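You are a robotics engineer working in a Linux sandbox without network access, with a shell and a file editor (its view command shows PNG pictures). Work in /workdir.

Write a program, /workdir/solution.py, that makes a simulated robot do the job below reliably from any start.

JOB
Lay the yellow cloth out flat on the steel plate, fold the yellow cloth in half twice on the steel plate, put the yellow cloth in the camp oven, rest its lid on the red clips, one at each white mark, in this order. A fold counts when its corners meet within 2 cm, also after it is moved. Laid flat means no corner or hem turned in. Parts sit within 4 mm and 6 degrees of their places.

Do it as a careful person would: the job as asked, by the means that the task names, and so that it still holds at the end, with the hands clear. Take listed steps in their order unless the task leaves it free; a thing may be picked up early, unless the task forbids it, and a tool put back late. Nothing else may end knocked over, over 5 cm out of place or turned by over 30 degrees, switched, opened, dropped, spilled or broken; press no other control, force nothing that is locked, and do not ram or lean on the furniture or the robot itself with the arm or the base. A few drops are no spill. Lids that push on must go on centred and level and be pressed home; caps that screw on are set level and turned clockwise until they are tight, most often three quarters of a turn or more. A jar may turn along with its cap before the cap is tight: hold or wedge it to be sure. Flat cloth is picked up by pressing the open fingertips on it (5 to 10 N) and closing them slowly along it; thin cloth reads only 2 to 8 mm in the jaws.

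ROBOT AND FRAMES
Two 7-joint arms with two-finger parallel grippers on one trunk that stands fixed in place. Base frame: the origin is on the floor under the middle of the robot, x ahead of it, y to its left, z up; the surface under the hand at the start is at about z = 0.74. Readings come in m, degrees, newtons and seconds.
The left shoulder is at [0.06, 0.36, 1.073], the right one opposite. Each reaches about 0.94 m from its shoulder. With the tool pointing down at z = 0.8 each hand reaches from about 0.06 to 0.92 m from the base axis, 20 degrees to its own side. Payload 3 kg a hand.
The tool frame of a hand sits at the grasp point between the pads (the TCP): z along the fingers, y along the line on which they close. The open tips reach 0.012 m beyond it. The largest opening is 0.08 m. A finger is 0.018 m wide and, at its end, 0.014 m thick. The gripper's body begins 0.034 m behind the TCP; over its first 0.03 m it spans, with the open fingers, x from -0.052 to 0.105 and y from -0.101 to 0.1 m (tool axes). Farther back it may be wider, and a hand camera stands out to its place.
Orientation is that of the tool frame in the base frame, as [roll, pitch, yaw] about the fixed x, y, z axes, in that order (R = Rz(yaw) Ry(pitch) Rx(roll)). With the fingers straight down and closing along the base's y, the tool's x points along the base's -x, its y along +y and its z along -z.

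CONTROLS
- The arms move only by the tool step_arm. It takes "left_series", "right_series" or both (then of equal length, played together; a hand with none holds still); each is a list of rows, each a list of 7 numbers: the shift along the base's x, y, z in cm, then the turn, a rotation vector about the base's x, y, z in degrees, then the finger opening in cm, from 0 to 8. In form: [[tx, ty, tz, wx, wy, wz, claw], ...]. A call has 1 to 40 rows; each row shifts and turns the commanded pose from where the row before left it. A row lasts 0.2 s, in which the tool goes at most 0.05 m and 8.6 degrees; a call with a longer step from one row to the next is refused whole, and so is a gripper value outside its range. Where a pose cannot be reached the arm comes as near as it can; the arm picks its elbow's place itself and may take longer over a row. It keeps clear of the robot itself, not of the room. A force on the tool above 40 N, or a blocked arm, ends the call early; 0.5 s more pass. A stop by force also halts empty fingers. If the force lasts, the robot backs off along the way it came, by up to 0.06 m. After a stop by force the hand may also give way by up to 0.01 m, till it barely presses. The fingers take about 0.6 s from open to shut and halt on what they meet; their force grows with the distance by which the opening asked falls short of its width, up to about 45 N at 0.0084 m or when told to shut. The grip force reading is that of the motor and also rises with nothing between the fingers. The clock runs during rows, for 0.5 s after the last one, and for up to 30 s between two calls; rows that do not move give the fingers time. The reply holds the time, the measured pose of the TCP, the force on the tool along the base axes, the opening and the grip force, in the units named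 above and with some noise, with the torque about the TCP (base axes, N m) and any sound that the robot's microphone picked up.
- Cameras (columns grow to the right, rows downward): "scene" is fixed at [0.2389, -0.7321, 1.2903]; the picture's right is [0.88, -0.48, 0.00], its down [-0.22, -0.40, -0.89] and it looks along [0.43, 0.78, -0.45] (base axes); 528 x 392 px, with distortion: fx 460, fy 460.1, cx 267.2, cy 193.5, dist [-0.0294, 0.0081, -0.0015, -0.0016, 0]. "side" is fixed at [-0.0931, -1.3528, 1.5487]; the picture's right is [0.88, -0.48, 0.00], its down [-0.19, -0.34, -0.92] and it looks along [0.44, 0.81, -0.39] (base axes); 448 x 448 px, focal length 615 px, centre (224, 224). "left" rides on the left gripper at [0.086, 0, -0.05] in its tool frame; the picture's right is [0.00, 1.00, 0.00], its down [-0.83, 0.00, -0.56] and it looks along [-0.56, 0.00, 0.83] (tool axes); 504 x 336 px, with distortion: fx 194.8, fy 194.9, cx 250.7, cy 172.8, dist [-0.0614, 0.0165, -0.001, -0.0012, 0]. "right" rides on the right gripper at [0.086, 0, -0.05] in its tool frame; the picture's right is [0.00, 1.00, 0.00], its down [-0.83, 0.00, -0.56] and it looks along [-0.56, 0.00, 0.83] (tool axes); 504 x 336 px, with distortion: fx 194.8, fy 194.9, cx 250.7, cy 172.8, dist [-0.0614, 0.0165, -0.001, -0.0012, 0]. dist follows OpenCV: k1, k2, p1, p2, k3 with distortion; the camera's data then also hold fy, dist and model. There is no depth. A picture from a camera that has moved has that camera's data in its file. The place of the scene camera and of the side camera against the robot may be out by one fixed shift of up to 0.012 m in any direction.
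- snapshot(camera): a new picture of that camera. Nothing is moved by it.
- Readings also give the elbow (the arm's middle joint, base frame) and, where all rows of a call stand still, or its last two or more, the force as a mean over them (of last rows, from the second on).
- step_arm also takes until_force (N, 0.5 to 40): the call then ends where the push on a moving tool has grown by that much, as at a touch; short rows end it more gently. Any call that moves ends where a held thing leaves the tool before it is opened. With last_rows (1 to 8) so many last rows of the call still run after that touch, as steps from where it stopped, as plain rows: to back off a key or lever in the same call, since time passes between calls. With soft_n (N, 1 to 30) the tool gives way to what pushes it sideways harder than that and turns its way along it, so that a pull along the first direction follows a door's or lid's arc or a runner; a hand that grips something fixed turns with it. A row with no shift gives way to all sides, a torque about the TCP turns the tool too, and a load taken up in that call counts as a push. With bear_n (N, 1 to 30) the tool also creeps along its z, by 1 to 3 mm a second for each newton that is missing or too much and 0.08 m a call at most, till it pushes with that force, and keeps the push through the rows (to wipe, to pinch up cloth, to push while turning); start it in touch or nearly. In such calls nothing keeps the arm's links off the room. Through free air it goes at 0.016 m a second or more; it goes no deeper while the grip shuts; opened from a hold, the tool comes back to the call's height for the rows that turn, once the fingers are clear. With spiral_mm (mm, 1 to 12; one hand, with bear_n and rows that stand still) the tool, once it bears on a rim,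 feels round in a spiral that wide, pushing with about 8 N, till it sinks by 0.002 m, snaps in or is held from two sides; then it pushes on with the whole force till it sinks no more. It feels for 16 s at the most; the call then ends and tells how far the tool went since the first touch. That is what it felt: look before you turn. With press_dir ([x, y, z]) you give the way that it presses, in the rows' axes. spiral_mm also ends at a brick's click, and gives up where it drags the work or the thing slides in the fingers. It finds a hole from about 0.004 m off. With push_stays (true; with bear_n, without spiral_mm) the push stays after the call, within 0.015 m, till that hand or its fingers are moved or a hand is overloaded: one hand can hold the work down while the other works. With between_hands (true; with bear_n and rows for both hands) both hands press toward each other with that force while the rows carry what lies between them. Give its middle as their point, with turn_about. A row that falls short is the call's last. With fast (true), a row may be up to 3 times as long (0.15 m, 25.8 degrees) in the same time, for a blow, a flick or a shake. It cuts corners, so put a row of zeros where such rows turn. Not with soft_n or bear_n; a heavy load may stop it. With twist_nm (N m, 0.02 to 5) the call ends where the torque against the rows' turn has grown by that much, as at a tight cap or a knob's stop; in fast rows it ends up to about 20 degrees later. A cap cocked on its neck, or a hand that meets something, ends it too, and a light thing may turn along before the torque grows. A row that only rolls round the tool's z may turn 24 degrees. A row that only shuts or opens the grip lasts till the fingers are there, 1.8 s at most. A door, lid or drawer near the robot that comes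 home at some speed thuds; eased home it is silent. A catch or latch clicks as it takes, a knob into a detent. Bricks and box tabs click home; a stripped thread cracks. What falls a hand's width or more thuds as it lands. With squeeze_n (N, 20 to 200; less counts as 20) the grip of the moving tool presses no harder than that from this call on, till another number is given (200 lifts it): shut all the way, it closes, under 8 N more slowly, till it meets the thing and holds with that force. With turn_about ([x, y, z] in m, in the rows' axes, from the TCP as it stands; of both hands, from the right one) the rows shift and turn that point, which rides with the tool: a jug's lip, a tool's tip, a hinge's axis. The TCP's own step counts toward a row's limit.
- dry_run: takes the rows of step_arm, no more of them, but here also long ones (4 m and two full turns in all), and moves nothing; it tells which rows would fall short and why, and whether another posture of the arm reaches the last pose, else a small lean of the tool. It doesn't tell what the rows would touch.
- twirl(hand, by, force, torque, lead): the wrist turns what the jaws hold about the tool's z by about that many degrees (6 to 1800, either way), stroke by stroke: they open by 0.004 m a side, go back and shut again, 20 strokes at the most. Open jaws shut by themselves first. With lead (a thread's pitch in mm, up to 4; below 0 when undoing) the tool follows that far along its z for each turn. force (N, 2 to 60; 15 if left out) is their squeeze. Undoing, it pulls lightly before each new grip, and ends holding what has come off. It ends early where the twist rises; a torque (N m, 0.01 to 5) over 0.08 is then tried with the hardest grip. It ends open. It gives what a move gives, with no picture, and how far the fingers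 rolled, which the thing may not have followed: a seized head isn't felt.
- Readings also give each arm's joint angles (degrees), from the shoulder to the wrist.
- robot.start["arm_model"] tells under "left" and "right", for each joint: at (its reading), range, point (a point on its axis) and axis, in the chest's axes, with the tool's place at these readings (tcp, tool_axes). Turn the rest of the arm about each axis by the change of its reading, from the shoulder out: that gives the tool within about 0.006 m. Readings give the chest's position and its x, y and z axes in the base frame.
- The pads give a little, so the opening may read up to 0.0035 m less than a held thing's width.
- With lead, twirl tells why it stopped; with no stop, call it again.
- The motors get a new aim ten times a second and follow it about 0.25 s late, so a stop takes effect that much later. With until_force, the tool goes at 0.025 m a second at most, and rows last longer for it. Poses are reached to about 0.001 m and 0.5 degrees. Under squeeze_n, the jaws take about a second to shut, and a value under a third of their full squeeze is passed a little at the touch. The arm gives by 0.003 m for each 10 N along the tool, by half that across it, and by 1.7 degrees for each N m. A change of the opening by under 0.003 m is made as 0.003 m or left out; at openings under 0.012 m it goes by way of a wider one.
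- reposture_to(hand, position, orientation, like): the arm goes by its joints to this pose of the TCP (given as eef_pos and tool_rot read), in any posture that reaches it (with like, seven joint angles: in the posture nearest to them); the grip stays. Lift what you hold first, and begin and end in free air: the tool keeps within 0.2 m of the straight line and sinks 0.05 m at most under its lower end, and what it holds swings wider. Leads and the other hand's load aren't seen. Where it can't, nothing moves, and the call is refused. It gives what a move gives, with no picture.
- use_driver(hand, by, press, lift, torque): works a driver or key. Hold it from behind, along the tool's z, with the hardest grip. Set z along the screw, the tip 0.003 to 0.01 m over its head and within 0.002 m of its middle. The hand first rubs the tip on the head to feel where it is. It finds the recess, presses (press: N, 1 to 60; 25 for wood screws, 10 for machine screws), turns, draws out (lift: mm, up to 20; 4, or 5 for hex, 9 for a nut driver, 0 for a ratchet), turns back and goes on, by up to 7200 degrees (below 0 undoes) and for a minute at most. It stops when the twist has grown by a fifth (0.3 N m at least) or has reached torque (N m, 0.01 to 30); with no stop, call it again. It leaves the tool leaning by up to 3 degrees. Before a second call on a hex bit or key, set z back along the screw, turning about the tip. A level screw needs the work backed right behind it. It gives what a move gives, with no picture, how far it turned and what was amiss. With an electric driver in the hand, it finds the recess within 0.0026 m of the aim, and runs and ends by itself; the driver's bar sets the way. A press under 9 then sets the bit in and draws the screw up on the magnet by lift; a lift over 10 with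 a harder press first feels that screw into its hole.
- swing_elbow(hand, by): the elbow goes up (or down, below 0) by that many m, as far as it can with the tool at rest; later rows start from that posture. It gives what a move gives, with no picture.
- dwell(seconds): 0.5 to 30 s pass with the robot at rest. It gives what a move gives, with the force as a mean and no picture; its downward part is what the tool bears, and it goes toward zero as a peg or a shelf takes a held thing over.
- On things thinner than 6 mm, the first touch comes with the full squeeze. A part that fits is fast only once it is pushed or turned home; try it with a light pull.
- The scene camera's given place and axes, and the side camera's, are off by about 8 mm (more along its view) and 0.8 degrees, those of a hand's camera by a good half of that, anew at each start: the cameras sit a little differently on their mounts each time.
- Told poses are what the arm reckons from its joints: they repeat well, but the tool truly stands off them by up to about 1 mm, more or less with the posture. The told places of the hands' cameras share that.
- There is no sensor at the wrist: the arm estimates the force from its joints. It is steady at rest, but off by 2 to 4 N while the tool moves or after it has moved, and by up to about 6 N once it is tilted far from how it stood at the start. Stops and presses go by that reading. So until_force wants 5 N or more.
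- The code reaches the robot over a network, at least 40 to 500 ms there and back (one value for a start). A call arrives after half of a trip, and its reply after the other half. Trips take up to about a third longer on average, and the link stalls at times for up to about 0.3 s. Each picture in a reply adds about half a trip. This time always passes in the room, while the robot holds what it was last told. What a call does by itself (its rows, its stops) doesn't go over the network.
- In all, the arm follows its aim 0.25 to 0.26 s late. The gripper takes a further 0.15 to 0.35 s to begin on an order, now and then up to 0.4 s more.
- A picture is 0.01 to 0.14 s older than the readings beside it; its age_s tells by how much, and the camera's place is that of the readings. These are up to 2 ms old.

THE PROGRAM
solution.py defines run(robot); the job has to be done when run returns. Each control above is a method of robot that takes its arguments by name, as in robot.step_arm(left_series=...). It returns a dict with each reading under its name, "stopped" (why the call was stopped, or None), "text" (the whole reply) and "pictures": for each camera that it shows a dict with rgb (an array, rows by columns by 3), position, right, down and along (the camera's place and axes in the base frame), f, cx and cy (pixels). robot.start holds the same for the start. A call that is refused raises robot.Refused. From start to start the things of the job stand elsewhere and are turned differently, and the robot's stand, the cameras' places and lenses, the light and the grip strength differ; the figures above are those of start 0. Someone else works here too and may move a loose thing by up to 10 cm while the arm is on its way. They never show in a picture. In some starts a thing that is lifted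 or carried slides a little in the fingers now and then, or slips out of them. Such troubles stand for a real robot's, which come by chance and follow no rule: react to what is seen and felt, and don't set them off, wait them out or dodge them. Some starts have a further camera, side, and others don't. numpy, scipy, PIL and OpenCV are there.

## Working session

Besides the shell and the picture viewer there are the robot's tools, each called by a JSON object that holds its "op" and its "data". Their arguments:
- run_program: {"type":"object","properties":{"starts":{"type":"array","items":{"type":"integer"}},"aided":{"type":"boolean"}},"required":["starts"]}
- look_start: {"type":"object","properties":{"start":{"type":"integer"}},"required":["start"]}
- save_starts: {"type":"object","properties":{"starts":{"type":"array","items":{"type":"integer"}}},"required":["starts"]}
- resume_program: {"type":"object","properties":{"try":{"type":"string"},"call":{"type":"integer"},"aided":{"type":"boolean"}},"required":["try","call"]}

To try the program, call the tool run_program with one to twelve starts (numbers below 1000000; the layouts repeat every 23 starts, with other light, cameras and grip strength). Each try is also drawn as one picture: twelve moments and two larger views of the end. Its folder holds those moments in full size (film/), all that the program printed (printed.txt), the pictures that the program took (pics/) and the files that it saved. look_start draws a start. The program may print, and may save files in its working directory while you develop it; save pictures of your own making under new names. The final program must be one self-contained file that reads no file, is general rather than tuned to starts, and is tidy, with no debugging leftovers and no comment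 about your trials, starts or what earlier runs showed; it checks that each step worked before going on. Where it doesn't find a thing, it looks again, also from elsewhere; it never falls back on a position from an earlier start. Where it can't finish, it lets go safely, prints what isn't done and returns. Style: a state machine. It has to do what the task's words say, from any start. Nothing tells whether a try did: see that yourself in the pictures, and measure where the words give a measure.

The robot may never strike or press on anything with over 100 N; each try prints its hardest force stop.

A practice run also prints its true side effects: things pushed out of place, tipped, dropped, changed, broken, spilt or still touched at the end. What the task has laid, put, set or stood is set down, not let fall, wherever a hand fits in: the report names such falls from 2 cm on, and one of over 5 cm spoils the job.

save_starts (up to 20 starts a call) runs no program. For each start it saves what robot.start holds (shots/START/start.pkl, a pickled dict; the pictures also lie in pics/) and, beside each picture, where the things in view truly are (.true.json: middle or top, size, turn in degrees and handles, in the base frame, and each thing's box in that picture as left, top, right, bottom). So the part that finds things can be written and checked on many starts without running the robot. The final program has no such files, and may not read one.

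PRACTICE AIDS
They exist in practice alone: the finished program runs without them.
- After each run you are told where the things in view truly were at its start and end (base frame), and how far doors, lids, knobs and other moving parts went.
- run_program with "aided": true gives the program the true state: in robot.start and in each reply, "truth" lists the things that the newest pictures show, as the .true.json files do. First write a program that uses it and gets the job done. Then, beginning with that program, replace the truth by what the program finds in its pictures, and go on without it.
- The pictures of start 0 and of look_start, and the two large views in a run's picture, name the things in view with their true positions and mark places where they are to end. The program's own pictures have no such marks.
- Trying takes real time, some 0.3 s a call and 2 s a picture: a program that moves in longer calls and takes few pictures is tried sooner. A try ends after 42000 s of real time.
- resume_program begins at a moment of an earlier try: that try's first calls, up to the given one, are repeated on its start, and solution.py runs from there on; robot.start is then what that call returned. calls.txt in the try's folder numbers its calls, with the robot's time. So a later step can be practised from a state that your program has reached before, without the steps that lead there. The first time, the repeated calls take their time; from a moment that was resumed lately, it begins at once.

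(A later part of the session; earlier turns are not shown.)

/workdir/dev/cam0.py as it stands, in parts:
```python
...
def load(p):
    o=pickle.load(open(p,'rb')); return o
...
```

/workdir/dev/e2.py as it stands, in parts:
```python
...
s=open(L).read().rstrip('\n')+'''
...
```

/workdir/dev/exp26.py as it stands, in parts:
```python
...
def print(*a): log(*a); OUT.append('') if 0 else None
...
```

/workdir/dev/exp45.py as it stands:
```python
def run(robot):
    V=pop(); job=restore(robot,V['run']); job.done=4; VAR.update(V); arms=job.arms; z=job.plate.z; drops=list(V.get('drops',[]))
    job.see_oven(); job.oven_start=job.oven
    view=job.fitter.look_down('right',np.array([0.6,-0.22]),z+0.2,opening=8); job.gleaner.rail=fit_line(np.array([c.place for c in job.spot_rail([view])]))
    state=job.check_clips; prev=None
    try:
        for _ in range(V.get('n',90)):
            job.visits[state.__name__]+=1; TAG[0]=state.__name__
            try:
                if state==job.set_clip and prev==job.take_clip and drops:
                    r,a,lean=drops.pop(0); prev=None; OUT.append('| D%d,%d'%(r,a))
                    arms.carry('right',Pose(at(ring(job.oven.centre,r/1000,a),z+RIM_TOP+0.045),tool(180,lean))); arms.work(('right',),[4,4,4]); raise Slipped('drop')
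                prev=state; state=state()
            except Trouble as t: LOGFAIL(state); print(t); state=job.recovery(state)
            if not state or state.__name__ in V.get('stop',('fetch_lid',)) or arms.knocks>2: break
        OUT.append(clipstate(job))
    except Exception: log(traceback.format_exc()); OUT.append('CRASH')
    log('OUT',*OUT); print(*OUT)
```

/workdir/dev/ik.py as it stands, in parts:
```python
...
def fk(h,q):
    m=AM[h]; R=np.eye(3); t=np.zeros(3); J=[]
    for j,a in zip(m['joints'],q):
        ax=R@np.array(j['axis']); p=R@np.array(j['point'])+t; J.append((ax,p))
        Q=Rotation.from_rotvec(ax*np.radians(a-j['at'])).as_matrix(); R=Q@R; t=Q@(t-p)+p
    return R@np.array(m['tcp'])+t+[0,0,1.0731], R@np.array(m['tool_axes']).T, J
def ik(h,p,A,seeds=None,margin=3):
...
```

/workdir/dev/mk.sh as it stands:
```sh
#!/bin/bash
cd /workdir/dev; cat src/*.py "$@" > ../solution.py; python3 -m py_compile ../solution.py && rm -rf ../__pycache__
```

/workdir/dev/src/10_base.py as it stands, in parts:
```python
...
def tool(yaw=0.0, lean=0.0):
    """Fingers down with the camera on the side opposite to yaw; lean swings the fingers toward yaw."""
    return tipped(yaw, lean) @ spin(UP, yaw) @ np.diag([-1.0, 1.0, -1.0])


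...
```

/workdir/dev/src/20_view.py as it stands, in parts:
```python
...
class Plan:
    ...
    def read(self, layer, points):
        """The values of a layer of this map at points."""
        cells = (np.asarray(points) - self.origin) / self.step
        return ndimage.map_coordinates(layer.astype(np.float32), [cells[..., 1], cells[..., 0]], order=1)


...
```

```bash
cd /workdir/dev; cat tail0.py; cat exp26.py; cat callat.py; python3 callat.py 134 'check_stowed' -1 200; ls ../; ls ../tries 2>/dev/null | tail -20
```

```text
# ---- dev
VAR={}
import pickle, os, traceback
LOG=open('log.txt','w')
import builtins
def log(*a): builtins.print(*a,file=LOG,flush=True)
def f3(v): return '('+' '.join('%.0f'%(x*1000) for x in v)+')'
def tcloth(truth):
    c=[t for t in truth or [] if t['name']=='yellow cloth']
    return (''.join(f3(p) for p in c[0]['own_corners'])+' %s %s'%(c[0]['lies_open'],c[0]['top_z'])) if c else ''
N=[0]; TAG=['']
def _look(self,hand):
    o=self.robot.snapshot(camera=hand); N[0]+=1
    pickle.dump(dict(pictures=o['pictures'],state={k:v for k,v in self.state.items() if k!='pictures'},truth=o.get('truth',[]),mount=self.mounts[hand],tag=TAG[0],plate=vars(PL[0]) if PL else None),open('v%03d.pkl'%N[0],'wb'))
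    self.truth=o.get('truth',[])
    log('look',N[0],TAG[0],hand,self.state['t'],tcloth(o.get('truth')))
    v=View(o['pictures'][hand],self.tcp(hand),self.axes(hand),self.width(hand),self.mounts[hand],self.table[hand]); self.table[hand]=v.table; return v
Arms.look=_look
PL=[]
_li=Laundry.__init__
def _linit(self,arms,plate,*a): _li(self,arms,plate,*a); PL[:]=[plate]; log('plate',plate)
Laundry.__init__=_linit
_play=Arms.play
def _p(self,series,**o):
    try: return _play(self,series,**o)
    finally:
        s=self.state; log(' ',s['t'],*[h[0]+f3(s[h+'_eef_pos'])+' q%.0f/%.0f/%.0f y%.0f w%.1f F'%(*np.array(s[h+'_joint angles'])[[2,4,5]],attitude(h,self.axes(h))[2],1000*s[h+'_grip_width'])+f3(np.array(s[h+'_force'])/1000) for h in series],o or '',s['stopped'] or '',*[l for l in s['text'].split('\n') if 'reach' in l or 'sound' in l.lower()])
Arms.play=_p
def variant(robot):
    import re
    m=re.search(r'start(\d+)',os.getcwd()); log(os.getcwd())
    return int(m.group(1)) if m else int(abs(robot.start['right_eef_pos'][0])*1e4+abs(robot.start['left_eef_pos'][1])*1e4)
def restore(robot,path):
    job=Job(robot); import glob
    for f in sorted(glob.glob('/workdir/runs/%s/v*.pkl'%path)):
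        o=pickle.load(open(f,'rb'))
        if o['plate']: job.plate=Plate(**o['plate']); job.arms.mounts[list(o['pictures'])[0]]=o['mount']
    if 'left_eef_pos' not in robot.start: job.arms.state=robot.dwell(seconds=0.5)
    job.laundry=Laundry(job.arms,job.plate); job.fitter=Fitter(job.arms,job.plate); job.gleaner=Gleaner(job.fitter,job.plate); return job
def scene(robot,name):
    cv2.imwrite(name+'.png',robot.snapshot(camera='scene')['pictures']['scene']['rgb'][:,:,::-1])
def handpic(robot,h,name):
    cv2.imwrite(name+'.png',robot.snapshot(camera=h)['pictures'][h]['rgb'][:,:,::-1])
def pop():
    ls=open('/workdir/dev/queue.txt').read().split('\n'); open('/workdir/dev/queue.txt','w').write('\n'.join(ls[1:])); log('VAR',ls[0]); return eval(ls[0])
def true(job,name): return [t for t in job.arms.truth if t['name']==name][0]
def errs(job,n):
    try: T=np.array(true(job,'yellow cloth')['own_corners'])
    except IndexError: return '?'
    D=np.sort(np.linalg.norm(T[:,None]-T[None],axis=2),1)
    return '[%s]'%' '.join('%.0f'%(1000*d) for d in (np.unique(D[:,1]) if n==1 else [D.max()]))

OUT=[]
def LOGRIM(*a): log('rim',*[x if isinstance(x,str) else round(float(x),4) for x in a])
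def LOGCLIP(F,c):
    t=min([t for t in F.arms.truth if t['name']=='rim clip'] or [None],key=lambda t:t and length(t['centre'][:2]-c.place))
    if t: log('clip',np.round(1000*(c.place-t['centre'][:2]),1),'%.1f'%wrap(c.yaw-t['yaw'],180),np.round(1000*c.size,1))
def LOGMARK(F,p,m):
    for o in [t for t in F.arms.truth if t['name']=='camp oven']:
        c=np.array(o['centre'][:2]); m=o['yaw']+72*round((m-o['yaw'])/72); d=p-ring(c,RIM,m); log('mark %.0f r%.1f t%.1f'%(wrap(m),1000*d@unit(m),1000*d@unit(m+90)))
def clipstate(job):
    o=true(job,'camp oven'); out=[]
    for t in job.arms.truth:
        if t['name']=='rim clip' and t['centre'][2]>0.775:
            d=np.array(t['centre'][:2])-o['centre'][:2]; a=wrap(heading(d)-o['yaw'],72)
            out.append([1000*(length(d)-RIM),1000*RIM*np.radians(a),1000*t['centre'][2]-827,wrap(t['yaw']-90-heading(d),180)])
    return '%d clips r%.0f t%.0f z%.0f a%.0f'%(len(out),*np.abs(out).max(0))
def LOGFAIL(state): log(traceback.format_exc()); OUT.append('!'+state.__name__)
def stackrel(job):
    try: Q=corners(job)
    except IndexError: return ''
    Q=Q[np.argsort(Q[:,2])]; return ''.join(f3(q[:2]) for q in (Q-Q[0])[1:]) if TAG[0]=='inspect' else ''
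def LOGBOX(job):
    b=job.box; log(b); a=job.cloth.area/CLOTH**2
    if job.done>=2 and a<0.35: OUT.append('%s%s%s:%.0f+%.0f'%('OV' if TAG[0]=='check_stowed' else 'F2',errs(job,2),VAR.pop('w',''),*1000*b.size)+stackrel(job))
    elif job.done>=1 and a<0.6: OUT.append('F1'+errs(job,1)+VAR.pop('w',''))
    else: OUT.append('%.2f'%a)
def LOGLID(job,lid,seat):
    try: t=true(job,'camp oven lid'); o=true(job,'camp oven'); OUT.append('lid'+f3(np.subtract(t['centre'],o['centre']))+'%.0f/%.0f'%(wrap(t['yaw']-o['yaw'],180),t['tilt']))
    except IndexError: OUT.append('lid'+f3(lid.centre-seat.centre))
def LOGEARS(job,h,g):
    try:
        T=np.array(true(job,'yellow cloth')['own_corners']); b=job.box
        T=np.array([T[np.argmin(np.linalg.norm(T[:,:2]-b.corner(k),axis=1))]-at(b.corner(k),0.741) for k in range(4)])
        log('ears',f3(h),'gaps',f3(g),'true z',f3(T[:,2]),'d',f3(np.linalg.norm(T,axis=1))); OUT.append('E'+f3(np.linalg.norm(T,axis=1)))
    except IndexError: OUT.append('E?')
NP=[0]
def PIC(L,tag):
    a=L.arms
    if tag=='pinch': VAR['w']='%.1f/%.1f'%tuple(1000*a.width(h) for h in HANDS); log('STEP pinch',VAR['w'])
    elif tag=='placed': Q=loc(L,0); log('PLACED',f3(np.r_[L.plate.local(a.tcp('left'))-[L.plate.brink,0],a.tcp('left')[2]-0.741]),*[f3(q) for q in Q]); OUT.append('tab%.0f,%.0f'%tuple(1000*((np.sort(Q[:,2])[2:]-0.016)/0.9)))
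    elif VAR.get('pic'):
        log('STEP',tag,tcloth(a.robot.snapshot(camera='scene').get('truth')))
def loc(L,v): 
    L.arms.truth=L.arms.robot.snapshot(camera='scene').get('truth',[]) if VAR.get('aid',1) else []
    T=[t for t in L.arms.truth if t['name']=='yellow cloth']
    return np.array([np.r_[L.plate.local(q)-[L.plate.brink,v],q[2]-0.741] for q in sorted(T[0]['own_corners'])]) if T else np.zeros((4,3))
def LOGSTRIP(job):
    o,v,t=job.offered; Q=loc(job.laundry,v); log('STRIP %.1f %.0f %.1f'%(1000*o,1000*v,t),*[f3(q) for q in Q]); OUT.append('ov%.0f'%(1000*o)+f3(Q[0,::2])+f3(Q[1,::2]))
def LOGEND(L,v,ends,sides):
    Q=loc(L,v); log('END',f3(ends),f3(sides),*[f3(q) for q in Q]); OUT.append('e%.0f/%.0f,%.0f'%(1000*np.mean(ends),*1000*Q[:2,0]))
def corners(job): return np.array(true(job,'yellow cloth')['own_corners'])
def LOGATT(A,m):
    k=np.argsort(m)[:3]; nm=lambda v:'U' if v[2]>0.5 else 'D' if v[2]<-0.5 else '%.0f'%heading(v)
    t=' '.join('%s/%s:%.0f'%(nm(A[i][0]),nm(A[i][1]),m[i]) for i in k); log('ATT',t); OUT.append('A'+t.split()[0])
def LOGSTRAY(job,c,floor):
    t=min([t for t in job.arms.truth if t['name']=='rim clip'] or [None],key=lambda t:t and length(t['centre'][:2]-c.place))
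    OUT.append('S r%.0f'%(1000*length(c.place-job.oven.centre)))
    if t: log('stray',f3(c.place),'%.3f'%floor,np.round(1000*(c.place-t['centre'][:2]),1),'%.1f'%wrap(c.yaw-t['yaw'],90),np.round(1000*c.size,1),t['centre'],t['tilt'])
def LOGRAKE(*a): log('rake',*a); OUT.append(str(a[1]))
_print=print
def print(*a): log(*a); OUT.append('') if 0 else None
def run(robot):
    k=variant(robot); job=Job(robot)
    try: job.run()
    except Exception: log(traceback.format_exc()); OUT.append('CRASH')
    with suppress(Exception): job.arms.truth=robot.snapshot(camera='scene')['truth']; OUT.append(clipstate(job))
    log('OUT',*OUT); _print('done',job.done)
# callat.py run 'pattern' nth starts... : the number of the snapshot call of that look
import sys,re
run,pat,nth=sys.argv[1:4]; out={}
for s in sys.argv[4:]:
    d='/workdir/runs/%s_start%s/'%(run,s); looks=[l.split() for l in open(d+'log.txt') if l.startswith('look')]
    L=[l for l in looks if re.search(pat,' '.join(l[:4]))]
    if not L: continue
    t=float(L[int(nth)][4]); C=[l.split() for l in open(d+'calls.txt') if l[0].isdigit()]
    out[int(s)]=[int(c[0]) for c in C if float(c[1])>=t-0.05 and c[3]=='snapshot'][0]
print(out)
{200: 376}
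dev
pics
runs
shots
solution.py
start0
```

```bash
cd /workdir/dev; cat > queue.txt <<'E'
dict(run='134_start200',drops=[(105,30,-20),(108,200,0),(108,290,0),(106,110,0)],n=80)
E
./mk.sh tail0.py exp45.py; head -3 ../runs/134_start200/calls.txt; cat out.sh
```

```text
1 1.4 s step_arm
2 2.9 s step_arm
3 3.1 s snapshot
#!/bin/bash
grep -H '^OUT' /workdir/runs/$1_start*/log.txt | sed 's/.*_start//; s/\/log.txt:OUT//; s/E([^)]*)/E/g' | sort -n | cut -c1-${2:-600}
```

{"op": "resume_program", "data": {"try": "134_start200", "call": 376, "aided": true}}

```text
start 200: the program ran to its end; ended at 2244 s after 980 calls; force stops 0; side effects: none; picture: runs/145_start200/film.png
truly, at the start (base frame, m): yellow cloth middle [0.676, 0.537, 0.759], its own corners [[0.672, 0.545, 0.741], [0.682, 0.451, 0.746], [0.697, 0.455, 0.763], [0.602, 0.611, 0.741]], 29% lying open; steel plate top [0.765, 0.085, 0.74], turned -90.0 degrees; oven top [0.821, -0.274, 0.766], turned -89.0 degrees; camp oven middle [0.821, -0.274, 0.786], turned -89.0 degrees; rim clip middle [0.62, -0.116, 0.76], turned -88.0 degrees; rim clip middle [0.622, -0.17, 0.76], turned -88.0 degrees; rim clip middle [0.624, -0.224, 0.76], turned -88.0 degrees; rim clip middle [0.626, -0.278, 0.76], turned -88.0 degrees; rim clip middle [0.628, -0.332, 0.76], turned -88.0 degrees; camp oven lid middle [0.933, 0.465, 0.766], turned -87.0 degrees; clip board middle [0.624, -0.224, 0.752], turned -88.0 degrees
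truly, at the end (base frame, m): yellow cloth middle [0.797, -0.28, 0.77], its own corners [[0.735, -0.351, 0.77], [0.738, -0.348, 0.774], [0.732, -0.345, 0.776], [0.736, -0.347, 0.767]], 26% lying open; steel plate top [0.765, 0.085, 0.74], turned -90.0 degrees; oven top [0.801, -0.277, 0.766], turned -105.0 degrees; camp oven middle [0.801, -0.277, 0.786], turned -105.0 degrees; rim clip middle [0.62, -0.116, 0.76], turned -88.0 degrees; rim clip middle [0.689, -0.077, 0.746], turned 121.0 degrees; rim clip middle [0.768, -0.4, 0.827], turned 164.0 degrees; rim clip middle [0.901, -0.198, 0.827], turned -54.0 degrees; rim clip middle [0.907, -0.347, 0.827], turned 58.0 degrees; camp oven lid middle [0.933, 0.465, 0.766], turned -87.0 degrees; clip board middle [0.624, -0.224, 0.752], turned -88.0 degrees
drop
drop
drop
the loose clip is not in the fingers
the loose clip is not in the fingers
the loose clip is not in the fingers
the loose clip is not in the fingers
the loose clip is not in the fingers
the loose clip is not in the fingers
the loose clip is not in the fingers
a hand lost its hold
the loose clip is not in the fingers
the loose clip is not in the fingers
the loose clip is not in the fingers
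the loose clip is not in the fingers
the loose clip is not in the fingers
the loose clip is not in the fingers
drop
the clip is not on the plate
| D105,30 !set_clip S r108 rake 8 2 S r110 rake 7 2 S r100 rake 6 2 S r89 rake 4 2 S r85 AU/-85:104 S r295 AU/43:64 A133/-137:481 A-136/D:142 0 /0.6 | D108,200 !set_clip S r98 rake 6 2 S r88 AU/-84:81 S r294 AU/135:59 A137/47:770 A-136/D:114 0 /0.8 | D108,290 !set_clip S r110 rake 9 2 S r109 rake 9 2 S r102 rake 6 2 S r92 !find_clip S r92 !find_clip S r92 !find_clip S r92 !find_clip S r92 !find_clip S r92 !find_clip S r91 !find_clip S r94 !find_clip S r95 !find_clip S r100 !find_clip S r100 !find_clip S r100 !find_clip S r100 !find_clip S r101 !find_clip S r100 rake 6 2 S r88 AU/46:58 A136/D:238 0 /0.1 | D106,110 !set_clip S r105 rake 7 2 S r91 rake 4 2 S r85 AU/-100:89 S r301 !stand_clip 3 clips r1 t2 z0 a2
```

```bash
cd /workdir/runs/145_start200; grep -n 'stray\|not in the fingers\|lost its' log.txt | cut -c1-200 | head -60; n=$(grep -n 'not in the fingers' log.txt | head -1 | cut -d: -f1); sed -n "$((n-26)),$((n+2))p" log.txt | cut -c1-220; tail -30 log.txt | cut -c1-220
```

```text
58:stray (842 -181) 0.765 [-1.6  0.9] -0.2 [21.8 20.4] [0.844, -0.182, 0.772] 90
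77:stray (799 -165) 0.765 [-2.   1.5] 1.1 [21.4 20.3] [0.801, -0.167, 0.772] 90
95:stray (761 -179) 0.765 [-2.   0.6] -4.0 [20.9 20.3] [0.763, -0.18, 0.772] 90
113:stray (793 -186) 0.765 [-1.9  0.9] -5.0 [20.9 20.7] [0.795, -0.187, 0.772] 90
133:stray (771 -192) 0.765 [-1.7  0.9] 0.0 [20.8 20.7] [0.773, -0.193, 0.772] 90
160:stray (623 -33) 0.739 [-1.3 -0. ] -0.2 [18.9 18.2] [0.624, -0.033, 0.746] 90
286:stray (699 -311) 0.765 [-1.9  0.7] 0.0 [21.3 20.2] [0.701, -0.312, 0.772] 90
303:stray (703 -278) 0.765 [-1.9  1.3] -1.6 [21.4 21. ] [0.705, -0.279, 0.772] 90
330:stray (622 -34) 0.739 [-2.  -0.2] -0.8 [18.9 18. ] [0.624, -0.034, 0.746] 90
451:stray (838 -375) 0.765 [-2.3  0.5] 1.0 [21.3 19.6] [0.84, -0.375, 0.772] 90
468:stray (871 -349) 0.765 [-2.   0.5] 0.3 [21.1 20.3] [0.873, -0.35, 0.772] 90
484:stray (890 -300) 0.765 [-1.3  0.6] 1.4 [21.  20.3] [0.891, -0.301, 0.772] 90
500:stray (882 -264) 0.765 [-1.4  0.3] 0.6 [21.  20.5] [0.883, -0.264, 0.772] 90
516:    raise Slipped('the loose clip is not in the fingers')
517:<run_path>.Slipped: the loose clip is not in the fingers
531:stray (882 -264) 0.765 [-1.3  0.3] 0.6 [21.  20.5] [0.883, -0.264, 0.772] 90
547:    raise Slipped('the loose clip is not in the fingers')
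548:<run_path>.Slipped: the loose clip is not in the fingers
562:stray (882 -263) 0.765 [-1.4  0.5] 0.6 [21.1 20.6] [0.883, -0.264, 0.772] 90
577:    raise Slipped('the loose clip is not in the fingers')
578:<run_path>.Slipped: the loose clip is not in the fingers
592:stray (882 -264) 0.765 [-1.3  0.2] 0.6 [21.1 20.4] [0.883, -0.264, 0.772] 90
607:    raise Slipped('the loose clip is not in the fingers')
608:<run_path>.Slipped: the loose clip is not in the fingers
622:stray (883 -264) 0.765 [-1.6  0.4] 0.6 [21.2 20.5] [0.885, -0.264, 0.772] 90
637:    raise Slipped('the loose clip is not in the fingers')
638:<run_path>.Slipped: the loose clip is not in the fingers
652:stray (884 -264) 0.765 [-1.7  0.4] 0.6 [21.1 20.3] [0.886, -0.264, 0.772] 90
667:    raise Slipped('the loose clip is not in the fingers')
668:<run_path>.Slipped: the loose clip is not in the fingers
682:stray (884 -264) 0.765 [-1.8  0.2] 0.6 [21.  20.4] [0.886, -0.264, 0.772] 90
697:    raise Slipped('the loose clip is not in the fingers')
698:<run_path>.Slipped: the loose clip is not in the fingers
712:stray (887 -264) 0.765 [-1.4  0.7] -0.3 [21.2 20.6] [0.888, -0.265, 0.772] 90
744:    raise Slipped('a hand lost its hold')
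745:<run_path>.Slipped: a hand lost its hold
759:stray (889 -263) 0.765 [-1.2  0.9] -1.9 [21.1 20.4] [0.89, -0.264, 0.772] 90
775:    raise Slipped('the loose clip is not in the fingers')
776:<run_path>.Slipped: the loose clip is not in the fingers
790:stray (893 -255) 0.765 [-1.8  1.6] -1.0 [21.1 20.6] [0.895, -0.257, 0.772] 90
805:    raise Slipped('the loose clip is not in the fingers')
806:<run_path>.Slipped: the loose clip is not in the fingers
822:stray (896 -260) 0.765 [-1.6  0.5] 0.7 [20.9 20.4] [0.898, -0.26, 0.772] 90
837:    raise Slipped('the loose clip is not in the fingers')
838:<run_path>.Slipped: the loose clip is not in the fingers
854:stray (897 -260) 0.765 [-1.5  1.3] 0.1 [21.  20.5] [0.898, -0.261, 0.772] 90
870:    raise Slipped('the loose clip is not in the fingers')
871:<run_path>.Slipped: the loose clip is not in the fingers
887:stray (897 -260) 0.765 [-1.2  1.2] 0.7 [21.1 20.5] [0.898, -0.261, 0.772] 90
902:    raise Slipped('the loose clip is not in the fingers')
903:<run_path>.Slipped: the loose clip is not in the fingers
919:stray (897 -260) 0.765 [-0.7  1.3] 0.1 [21.  20.5] [0.898, -0.261, 0.772] 90
935:    raise Slipped('the loose clip is not in the fingers')
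936:<run_path>.Slipped: the loose clip is not in the fingers
952:stray (899 -263) 0.765 [-1.2  1.2] 1.1 [21.2 20.4] [0.9, -0.264, 0.772] 90
968:stray (875 -233) 0.765 [-1.7  1. ] 1.7 [21.5 20.7] [0.877, -0.234, 0.772] 90
1067:stray (773 -176) 0.765 [-2.2  1.4] 1.0 [21.3 20.5] [0.775, -0.177, 0.772] 90
1084:stray (811 -186) 0.765 [-2.3  1.5] -1.2 [21.1 20.5] [0.813, -0.188, 0.772] 90
1100:stray (791 -193) 0.765 [-2.1  0.4] 0.0 [21.1 20.8] [0.793, -0.193, 0.772] 90
1126:stray (622 -33) 0.739 [-1.7  0.5] 0.5 [18.4 18.2] [0.624, -0.034, 0.746] 90
rake high 2
  1491.3 r(918 -331 813) q-8/-26/17 y83 w80.0 F(-2 -1 -0)  
  1498.0 r(906 -258 812) q29/-35/14 y137 w80.0 F(0 -0 -1) {'until_force': 12} 
  1499.1 r(905 -258 879) q31/-34/17 y136 w80.0 F(-1 -2 -2)  
  1500.8 r(756 -275 980) q39/-33/6 y136 w80.0 F(0 -2 -1)  
  1504.2 r(840 -300 944) q23/-37/24 y180 w80.0 F(-1 -1 -0)  
  1505.3 r(840 -300 945) q23/-37/23 y180 w80.0 F(-1 -1 -1)  
look 70 find_clip right 1505.3 (737 -354 769)(739 -351 773)(732 -349 776)(737 -350 767) 0.27 0.785
  1507.0 r(803 -267 884) q16/-44/15 y180 w80.0 F(-0 -1 2)  
look 71 find_clip right 1507.0 (737 -354 769)(739 -351 773)(732 -349 776)(737 -350 767) 0.27 0.785
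stray (882 -264) 0.765 [-1.4  0.3] 0.6 [21.  20.5] [0.883, -0.264, 0.772] 90
  1508.9 r(754 -274 981) q25/-36/19 y180 w42.1 F(-0 -0 0)  
  1511.8 r(874 -266 909) q22/-44/10 y190 w42.1 F(-2 -1 2)  
  1513.9 r(874 -264 802) q12/-47/2 y190 w42.1 F(-2 -0 -1)  
  1514.8 r(875 -265 804) q14/-47/3 y190 w42.1 F(-2 -1 -0)  
  1517.2 r(874 -264 814) q14/-47/3 y190 w42.1 F(-1 -1 -2) {'until_force': 7} stopped in row 5 (right hand): the arm was blocked (forearm on something outside); the commanded pose is now the measured one
  1518.1 r(875 -264 816) q14/-47/3 y190 w42.1 F(-1 -1 -2)  
  1520.8 r(875 -264 816) q14/-47/3 y190 w0.0 F(-1 -1 -2)  
Traceback (most recent call last):
  File "solution.py", line 2416, in run
    prev=state; state=state()
                      ~~~~~^^
  File "solution.py", line 2187, in find_clip
    gleaner.take(grip[0])
    ~~~~~~~~~~~~^^^^^^^^^
  File "solution.py", line 1708, in take
    raise Slipped('the loose clip is not in the fingers')
<run_path>.Slipped: the loose clip is not in the fingers

  2216.2 r(622 -34 780) q10/-12/36 y80 w41.9 F(-0 -1 0)  
  2218.5 r(622 -34 758) q10/-13/34 y80 w41.9 F(1 -0 2) {'until_force': 7} 
  2221.4 r(622 -34 758) q10/-13/34 y80 w18.3 F(1 -0 2)  
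  2223.9 r(624 -35 786) q21/-24/39 y135 w18.3 F(-1 -1 1)  
  2224.9 r(625 -34 776) q21/-24/38 y135 w18.3 F(0 -1 1)  
  2227.9 r(624 -36 758) q20/-25/37 y135 w18.3 F(1 -0 1) {'until_force': 6} stopped in row 11 (right hand): the force on the tool changed by as much as was asked; the commanded pose now lies on the row's line, as far alon
  2229.8 r(625 -36 758) q20/-25/37 y135 w42.3 F(1 -0 1)  
  2230.9 r(624 -36 798) q22/-23/40 y135 w42.3 F(-0 -0 1)  
  2232.1 r(625 -36 880) q25/-20/47 y135 w42.3 F(1 -1 0)  
  2233.5 r(625 -37 980) q29/-14/57 y135 w79.6 F(-0 -1 -0)  
  2236.6 r(540 50 910) q4/-40/55 y135 w79.6 F(1 -1 2)  
  2238.1 r(540 50 787) q2/-46/46 y135 w79.6 F(1 -1 1)  
look 140 stand_clip right 2238.1 (735 -351 770)(738 -348 774)(732 -345 776)(736 -347 767) 0.26 0.784
  2240.1 r(645 56 788) q2/-42/51 y135 w79.6 F(-1 -1 1)  
look 141 stand_clip right 2240.1 (735 -351 770)(738 -348 774)(732 -345 776)(736 -347 767) 0.26 0.784
  2241.7 r(591 -0 788) q-0/-47/42 y135 w79.6 F(0 0 1)  
look 142 stand_clip right 2241.7 (735 -351 770)(738 -348 774)(732 -345 776)(736 -347 767) 0.26 0.784
Traceback (most recent call last):
  File "solution.py", line 2416, in run
    prev=state; state=state()
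                      ~~~~~^^
  File "solution.py", line 2199, in stand_clip
    clip, across, mouth = self.gleaner.attitude(self.stray)
                          ~~~~~~~~~~~~~~~~~~~~~^^^^^^^^^^^^
  File "solution.py", line 1733, in attitude
    raise Slipped('the clip is not on the plate')
<run_path>.Slipped: the clip is not on the plate

  2243.6 r(591 -0 788) q-0/-48/42 y135 w41.6 F(-1 0 1)  
OUT | D105,30 !set_clip S r108 rake 8 2 S r110 rake 7 2 S r100 rake 6 2 S r89 rake 4 2 S r85 AU/-85:104 S r295 AU/43:64 A133/-137:481 A-136/D:142 0 /0.6 | D108,200 !set_clip S r98 rake 6 2 S r88 AU/-84:81 S r294 AU/135:5
```

```bash
cd /workdir/runs; grep -oh 'blocked ([^)]*)' */log.txt | sort | uniq -c; grep -c 'forearm on' */log.txt | grep -v ':0'; cd /workdir/dev; cat src/60_arms.py
```

```text
     53 blocked (arm near the other arm)
     17 blocked (forearm on something outside)
      6 blocked (forearm on the other arm)
025_start1/log.txt:2
103_start19/log.txt:2
107_start21/log.txt:2
138_start0/log.txt:3
145_start200/log.txt:14
# ---------------------------------------------------------------- the arms

@dataclass
class Pose:
    """Where a hand is to go; whatever is None stays as it is."""
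    place: object = None
    axes: object = None
    opening: float = None


def attitude(hand, axes):
    """The tool's tilt (a level rotation vector) and its yaw, the latter within the range of that wrist."""
    normal = np.cross(-UP, axes[:, 2])
    tilt = normal / max(length(normal), 1e-9) * np.degrees(np.arctan2(length(normal), -axes[2, 2]))
    middle = -63.0 * SIDE[hand]
    return np.r_[tilt[:2], middle + wrap(heading(-spin(tilt, -1) @ axes[:, 0]) - middle)]


def reach_left(hand, place, axes):
    """How much farther the wrist could stretch at this pose."""
    arm = place - 0.21 * axes[:, 2] - at(SHOULDER[hand], SHOULDER_Z)
    along = arm @ axes[:, 2]
    return 0.719 - np.hypot(along, np.sqrt(arm @ arm - along ** 2) - 0.088)


def cramped(hand, place, axes):
    """Whether a hand points outward close to its shoulder: unless the elbow is swung out, the wrist may flip there."""
    arm = place[:2] - SHOULDER[hand]
    return length(arm) < 0.71 and axes[:2, 2] @ unit(heading(arm)) > 0.35


class Arms:
    """The two arms: their last readings, their moves and their cameras."""

    def __init__(self, robot):
        self.robot, self.state = robot, robot.start
        self.opening = {hand: min(8.0, round(100 * self.width(hand), 1)) for hand in HANDS}
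        self.mounts = {hand: np.zeros(6) for hand in HANDS}
        self.table = dict.fromkeys(HANDS)
        self.knocks = 0

    def tcp(self, hand):
        return np.array(self.state[hand + '_eef_pos'])

    def axes(self, hand):
        return Rotation.from_euler('xyz', self.state[hand + '_tool_rot'], degrees=True).as_matrix()

    def width(self, hand):
        return self.state[hand + '_grip_width']

    def force(self, hand):
        return np.array(self.state[hand + '_force'])

    def look(self, hand):
        picture = self.robot.snapshot(camera=hand)['pictures'][hand]
        view = View(picture, self.tcp(hand), self.axes(hand), self.width(hand), self.mounts[hand], self.table[hand])
        self.table[hand] = view.table
        return view

    def rows(self, ways, step, turn):
        """Rows for straight moves through ways, each of which gives some hands a Pose."""
        hands = [hand for hand in HANDS if any(hand in way for way in ways)]
        now = {h: np.r_[self.tcp(h), attitude(h, self.axes(h)), self.opening[h]] for h in hands}
        tracks = {h: [now[h]] for h in hands}
        for way in ways:
            goal = {h: now[h].copy() for h in hands}
            for h, pose in way.items():
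                if pose.place is not None:
                    goal[h][:3] = pose.place
                if pose.axes is not None:
                    goal[h][3:6] = attitude(h, pose.axes)
                if pose.opening is not None:
                    goal[h][6] = pose.opening
            gaps = [goal[h] - now[h] for h in hands]
            count = int(max(max(length(g[:3]) / step, (length(g[3:5]) + abs(g[5])) / turn) for g in gaps)) + 1
            for h in hands:
                tracks[h] += list(np.linspace(now[h], goal[h], count + 1)[1:])
            now = goal
        series = {}
        for h in hands:
            track = np.array(tracks[h])
            turns = (Rotation.from_rotvec(at(track[:, 3:5], 0), degrees=True)
                     * Rotation.from_rotvec(track[:, 5:6] * UP, degrees=True))
            series[h] = np.c_[100 * np.diff(track[:, :3], axis=0),
                              (turns[1:] * turns[:-1].inv()).as_rotvec(degrees=True), track[1:, 6]].tolist()
        return series

    def play(self, series, **options):
        """Run rows. Returns whether a touch ended them; any other stop is trouble."""
        for first in range(0, max(map(len, series.values())), 40):
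            part = {hand: rows[first:first + 40] for hand, rows in series.items()}
            self.state = self.robot.step_arm(**{hand + '_series': rows for hand, rows in part.items()}, **options)
            self.opening.update({hand: rows[-1][6] for hand, rows in part.items()})
            stopped = self.state['stopped']
            if stopped and 'left the tool' in stopped:
                raise Slipped('a hand lost its hold')
            if stopped and 'until_force' in options:
                return True
            if stopped:
                self.knocks += 1
                raise Trouble('a move was stopped: ' + stopped)
            if 'out of reach' in self.state['text']:
                raise Unreachable('a pose is out of reach')
        return False

    def move(self, *ways, step=0.045, turn=8.0, **options):
        return self.play(self.rows(ways, step, turn), **options)

    def travel(self, way):
        """Go through free air to poses; on the way each arm turns, high up, into a plain posture with its elbow out."""
        def station(hand, place, axes):
            arm = place[:2] - SHOULDER[hand]
            reach = np.clip(length(arm), 0.65 if cramped(hand, place, axes) else 0.56, 0.7)
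            spots = at(ring(SHOULDER[hand], np.linspace(reach, 0.5, 20), heading(arm)), max(place[2], SURFACE_Z + 0.24))
            return next((spot for spot in spots if reach_left(hand, spot, axes) > 0.01), spots[-1])

        self.rise(way, SURFACE_Z + 0.14)
        with suppress(Unreachable):
            self.move({hand: Pose(station(hand, self.tcp(hand), self.axes(hand)), None, pose.opening) for hand, pose in way.items()})
        for hand, pose in way.items():
            self.reposture(hand, station(hand, pose.place, pose.axes), pose.axes)
        self.move(way)

    def fly(self, hand, pose):
        """Travel to a pose; for a cramped one, by way of a place ahead of the shoulder where the elbow is swung out."""
        if not cramped(hand, pose.place, pose.axes):
            return self.travel({hand: pose})
        ahead = at(SHOULDER[hand] + 0.65 * unit(-9 * SIDE[hand]), SURFACE_Z + 0.25)
        self.travel({hand: Pose(ahead, tool(180 - SIDE[hand], -30), pose.opening)})
        self.state = self.robot.swing_elbow(hand=hand, by=-0.05)
        self.move({hand: pose})

    def carry(self, hand, pose):
        """Rise to the height of a pose and go straight there; if the arm's posture does not allow that, fly."""
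        try:
            self.arrive({hand: Pose(at(self.tcp(hand), max(self.tcp(hand)[2], pose.place[2])))}, {hand: pose})
        except Unreachable:
            OUT.append('FLY')
            self.fly(hand, Pose(pose.place + 0.03 * UP, pose.axes))
            self.arrive({hand: pose})

    def reposture(self, hand, place, axes):
        inward = -SIDE[hand] * heading(place[:2] - SHOULDER[hand])
        roll = inward + SIDE[hand] * attitude(hand, axes)[2]
        out = float(np.interp(roll, (-205, -185, 85, 100), (55, 15, 15, 0)))
        for like in ({'like': [inward - out, 20, out, 110, 0, 50, float(np.clip(roll, -200, 112))]}, {}):
            try:
                self.state = self.robot.reposture_to(
                    hand=hand, position=place.tolist(),
                    orientation=Rotation.from_matrix(axes).as_euler('xyz', degrees=True).tolist(), **like)
                return
            except self.robot.Refused:
                log('REFUSED', self.state[hand + '_joint angles'])
                continue
        self.move({hand: Pose(place, axes)})

    def arrive(self, *ways, within=0.002, **options):
        """Move, then take out what is left of the distance to the last way."""
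        self.move(*ways, {hand: Pose() for hand in ways[-1]}, **options)
        for _ in range(3):
            gaps = {hand: pose.place - self.tcp(hand) for hand, pose in ways[-1].items()}
            if all(length(gap) < within for gap in gaps.values()):
                return
            self.move({hand: Pose(self.tcp(hand) + gap * (1 if length(gap) > 0.003 else 0.6), ways[-1][hand].axes)
                       for hand, gap in gaps.items()})

    def work(self, hands, openings, shift=(0, 0, 0), **options):
        """Rows that run through finger openings, all with the same shift of the hands."""
        rows = [[*(100 * np.asarray(shift, float)), 0, 0, 0, opening] for opening in openings]
        return self.play({hand: rows for hand in hands}, **options)

    def shut(self, hands, **options):
        """Close the fingers fully; a soft thing that gives way in them can end a call early."""
        for _ in range(4):
            with suppress(Slipped):
                return self.work(hands, [0, 0], **options)

    def holds(self, hand):
        return self.opening[hand] == 0 and self.width(hand) > 0.0008

    def rise(self, hands, z):
        """Lift hands straight up to at least a height."""
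        low = {hand: Pose(at(self.tcp(hand), z)) for hand in hands if self.tcp(hand)[2] < z - 0.005}
        if low:
            with suppress(Unreachable):
                self.move(low)
        if any(self.tcp(hand)[2] < z - 0.04 for hand in low):
            raise Unreachable('a hand does not get clear')
```

```bash
cd /workdir/dev; cat src/10_base.py; cat ik.py | head -60
```

```text
"""Store a camp oven: spread and fold the cloth, put it in the oven, set the clips, rest the lid on them.

The job is a state machine (class Job). Everything is found in the pictures of the two hand
cameras, which are first calibrated on the edges of the steel plate. Lengths are in metres,
angles in degrees, finger openings in centimetres, all in the base frame.
"""
from collections import Counter
from contextlib import suppress
from dataclasses import dataclass
from itertools import permutations, product

import cv2
import numpy as np
from scipy import ndimage
from scipy.optimize import least_squares
from scipy.spatial.transform import Rotation

HANDS = ('left', 'right')
SIDE = {'left': 1, 'right': -1}
SHOULDER = {hand: np.array([0.06, 0.36 * SIDE[hand]]) for hand in HANDS}
SHOULDER_Z = 1.073
SURFACE_Z = 0.74                # rough height of the table, refined by the calibration
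PLUMB_REACH = 0.78              # from a shoulder, with the fingers straight down
TIP = 0.012                     # fingertips beyond the TCP
UP = np.array([0.0, 0.0, 1.0])


class Trouble(Exception):
    """A step did not work out."""


class Slipped(Trouble):
    """A hand lost what it held."""


class Unseen(Trouble):
    """A thing is not in the picture."""


class Unreachable(Trouble):
    """An arm fell short of a pose."""


# ---------------------------------------------------------------- geometry

def unit(angle):
    return np.array([np.cos(np.radians(angle)), np.sin(np.radians(angle))])


def heading(v):
    return float(np.degrees(np.arctan2(v[1], v[0])))


def wrap(angle, period=360.0):
    return (angle + period / 2) % period - period / 2


def length(v):
    return float(np.linalg.norm(v))


def at(xy, z):
    """Points in the plane, given a height."""
    xy = np.asarray(xy, float)[..., :2]
    return np.concatenate([xy, np.broadcast_to(np.asarray(z, float)[..., None], xy.shape[:-1] + (1,))], -1)


def ring(centre, radius, angles):
    """Points at these headings round a centre."""
    return centre + np.asarray(radius)[..., None] * np.moveaxis(unit(np.asarray(angles)), 0, -1)


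def spin(axis, angle):
    return Rotation.from_rotvec(np.asarray(axis, float) * angle, degrees=True).as_matrix()


def tipped(toward, angle):
    """The turn that swings downward fingers toward a heading."""
    return spin(at(unit(toward - 90), 0), angle)


def tool(yaw=0.0, lean=0.0):
    """Fingers down with the camera on the side opposite to yaw; lean swings the fingers toward yaw."""
    return tipped(yaw, lean) @ spin(UP, yaw) @ np.diag([-1.0, 1.0, -1.0])


def fit_line(points):
    """Middle and direction of the line through points."""
    middle = points.mean(0)
    return middle, np.linalg.svd(points - middle, full_matrices=False)[2][0]


def crossing(a, u, b, v):
    """Where the lines a + s u and b + t v meet."""
    return a + u * np.linalg.solve(np.array([u, -v]).T, b - a)[0]


def disc(radius):
    return cv2.getStructuringElement(cv2.MORPH_ELLIPSE, (2 * radius + 1, 2 * radius + 1))


def box_corners(x, y, z):
    return np.array([[a, b, c] for a in x for b in y for c in z])


exec(open('/workdir/dev/lib.py').read())
S0=pickle.load(open('/workdir/shots/0/start.pkl','rb'))
AM=S0['arm_model']
for m in AM.values():
    if isinstance(m,dict) and 'at' in m: m['joints']=[{k:m[k][i] for k in ('at','range','point','axis')} for i in range(7)]
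def fk(h,q):
    m=AM[h]; R=np.eye(3); t=np.zeros(3); J=[]
    for j,a in zip(m['joints'],q):
        ax=R@np.array(j['axis']); p=R@np.array(j['point'])+t; J.append((ax,p))
        Q=Rotation.from_rotvec(ax*np.radians(a-j['at'])).as_matrix(); R=Q@R; t=Q@(t-p)+p
    return R@np.array(m['tcp'])+t+[0,0,1.0731], R@np.array(m['tool_axes']).T, J
def ik(h,p,A,seeds=None,margin=3):
    rg=np.array([j['range'] for j in AM[h]['joints']],float); lo,hi=rg[:,0]+margin,rg[:,1]-margin
    lo[3]=max(lo[3],28)
    def res(q):
        x,R,_=fk(h,q); return np.r_[(x-p)*1000,Rotation.from_matrix(R@A.T).as_rotvec(degrees=True)*3]
    def jac(q):
        x,R,J=fk(h,q); return np.array([np.r_[np.cross(ax,x-[0,0,1.0731]-pp)*1000*np.pi/180,ax*3] for ax,pp in J]).T
    best=None
    inward=-SIDE[h]*heading(p[:2]-SHOULDER[h]); roll=inward+SIDE[h]*attitude(h,A)[2]
    for s in seeds or [[inward-o,45,o,70,0,50,np.clip(roll,-200,110)] for o in (0,40,-40)]:
        r=least_squares(res,np.clip(s,lo+.1,hi-.1),jac,bounds=(lo,hi),max_nfev=60)
        if best is None or r.cost<best.cost: best=r
        if r.cost<0.01: break
    return np.sqrt(2*best.cost),best.x
def truth(s,name):
    d=json.load(open('/workdir/shots/%d/pics/000_scene.true.json'%s)); d=d if isinstance(d,list) else d['things']
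    return [t for t in d if t['name']==name]
```

```bash
cd /workdir/runs; grep -B3 'forearm on something' 138_start0/log.txt 107_start21/log.txt 103_start19/log.txt | cut -c1-200 | head -50; grep 'forearm on' 145_start200/log.txt | cut -c1-80; cd ../dev; cat > t_fa.py <<'E'
exec(open('ik.py').read())
for n in (70,71,72,73):
    o=pickle.load(open('/workdir/runs/145_start200/v%03d.pkl'%n,'rb')); s=o['state']; print(s['right_joint angles'],s['right_elbow'],s['right_tool_rot'])
for lean in (-40,-35,-30):
    A=tool(190,lean); p=np.array([0.874,-0.264,0.802])
    e,q=ik('right',p,A,seeds=[[0,60,14,40,-47,3,100]]); x,R,J=fk('right',q); print(lean,e,np.round(q)); print([np.round(pp+[0,0,1.0731],3) for ax,pp in J])
E
python3 t_fa.py
```

```text
138_start0/log.txt-  84.4 r(864 -193 783) q12/-39/-6 y200 w32.7 F(-0 0 -1) {'until_force': 7} 
138_start0/log.txt-  85.9 r(864 -194 843) q15/-36/-4 y200 w32.7 F(1 0 -1)  
138_start0/log.txt-  87.1 r(887 -185 844) q18/-35/1 y200 w32.7 F(1 0 -1)  
138_start0/log.txt:  90.8 r(883 -186 809) q16/-36/-2 y200 w32.7 F(2 1 -2) {'until_force': 7} stopped in row 12 (right hand): the arm was blocked (forearm on something outside); the commanded pose is n
138_start0/log.txt-  91.8 r(888 -186 843) q18/-37/1 y200 w32.7 F(1 0 -2)  
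138_start0/log.txt-  92.5 r(901 -179 845) q21/-36/5 y200 w32.7 F(1 0 -2)  
138_start0/log.txt:  95.6 r(904 -179 805) q21/-37/3 y200 w32.7 F(1 -0 -2) {'until_force': 7} stopped in row 12 (right hand): the arm was blocked (forearm on something outside); the commanded pose is n
138_start0/log.txt-  96.7 r(901 -180 841) q21/-37/5 y200 w32.7 F(1 -1 -2)  
138_start0/log.txt-  97.4 r(916 -176 844) q24/-36/8 y200 w32.7 F(0 -2 -3)  
138_start0/log.txt:  100.5 r(918 -173 802) q25/-36/8 y200 w32.7 F(0 -1 -2) {'until_force': 7} stopped in row 13 (right hand): the arm was blocked (forearm on something outside); the commanded pose is 
  1517.2 r(874 -264 814) q14/-47/3 y190 w42.1 F(-1 -1 -2) {'until_force': 7} sto
  1545.1 r(876 -265 804) q14/-51/3 y190 w41.5 F(-2 -1 -2) {'until_force': 7} sto
  1572.3 r(875 -264 816) q14/-50/3 y190 w42.0 F(-1 -1 -2) {'until_force': 7} sto
  1601.8 r(866 -266 808) q8/-39/-1 y190 w42.0 F(-0 -2 -1) {'until_force': 7} sto
  1629.1 r(867 -266 811) q14/-53/2 y190 w41.9 F(-1 -1 -1) {'until_force': 7} sto
  1655.4 r(880 -265 804) q16/-52/4 y190 w41.6 F(-1 -1 -1) {'until_force': 7} sto
  1683.2 r(878 -264 793) q7/-25/-1 y190 w41.9 F(-0 -1 -1) {'until_force': 7} sto
  1713.0 r(878 -265 792) q6/-23/-1 y190 w41.7 F(-0 -1 -0) {'until_force': 7} sto
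  1744.8 r(876 -265 790) q7/-23/-1 y190 w42.3 F(-2 -1 1) {'until_force': 7} stop
  1773.6 r(878 -257 807) q7/-29/-1 y190 w42.0 F(-0 -1 -1) {'until_force': 7} sto
  1804.2 r(884 -261 802) q12/-39/2 y190 w42.0 F(-2 -2 -1) {'until_force': 7} sto
  1835.9 r(883 -261 800) q12/-40/2 y190 w41.9 F(-0 -1 -0) {'until_force': 7} sto
  1867.0 r(884 -262 800) q12/-40/3 y190 w41.9 F(-0 -1 -1) {'until_force': 7} sto
  1900.4 r(885 -261 799) q13/-40/3 y190 w42.4 F(1 -1 1) {'until_force': 7} stopp
[-15.5, 40.9, 22.6, 91.2, -37.1, 23.1, -151.1] [0.323, -0.4, 1.262] [179.8, -30.4, 0.1]
[-9.3, 41.0, 15.8, 98.7, -43.8, 15.0, -140.0] [0.327, -0.3811, 1.259] [180.0, -29.9, 0.0]
[-61.6, 35.2, 71.7, 122.0, -74.1, 32.8, -121.8] [0.2259, -0.502, 1.316] [180.0, -29.9, 0.0]
[-36.4, 56.0, 57.4, 88.6, -75.6, 41.0, -131.9] [0.332, -0.474, 1.213] [179.7, -30.3, 0.2]
-40 6.267140233623329 [ 32.  68. -32.  72.  90.  16. 116.]
[array([ 0.06 , -0.36 ,  1.073]), array([ 0.06 , -0.36 ,  1.073]), array([ 0.307, -0.203,  1.191]), array([ 0.353, -0.225,  1.126]), array([ 0.694, -0.22 ,  0.931]), array([ 0.694, -0.22 ,  0.931]), array([ 0.807, -0.278,  0.876])]
-35 18.024776162903866 [ 34.  68. -34.  73.  90.  21. 116.]
[array([ 0.06 , -0.36 ,  1.073]), array([ 0.06 , -0.36 ,  1.073]), array([ 0.304, -0.198,  1.192]), array([ 0.351, -0.222,  1.129]), array([ 0.693, -0.228,  0.936]), array([ 0.693, -0.228,  0.936]), array([ 0.806, -0.282,  0.878])]
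-30 48.88747359047329 [  2.  59.  10.  79.  51.   9. 115.]
[array([ 0.06 , -0.36 ,  1.073]), array([ 0.06 , -0.36 ,  1.073]), array([ 0.33 , -0.352,  1.237]), array([ 0.372, -0.337,  1.167]), array([ 0.687, -0.267,  0.943]), array([ 0.687, -0.267,  0.943]), array([ 0.805, -0.3  ,  0.878])]
```

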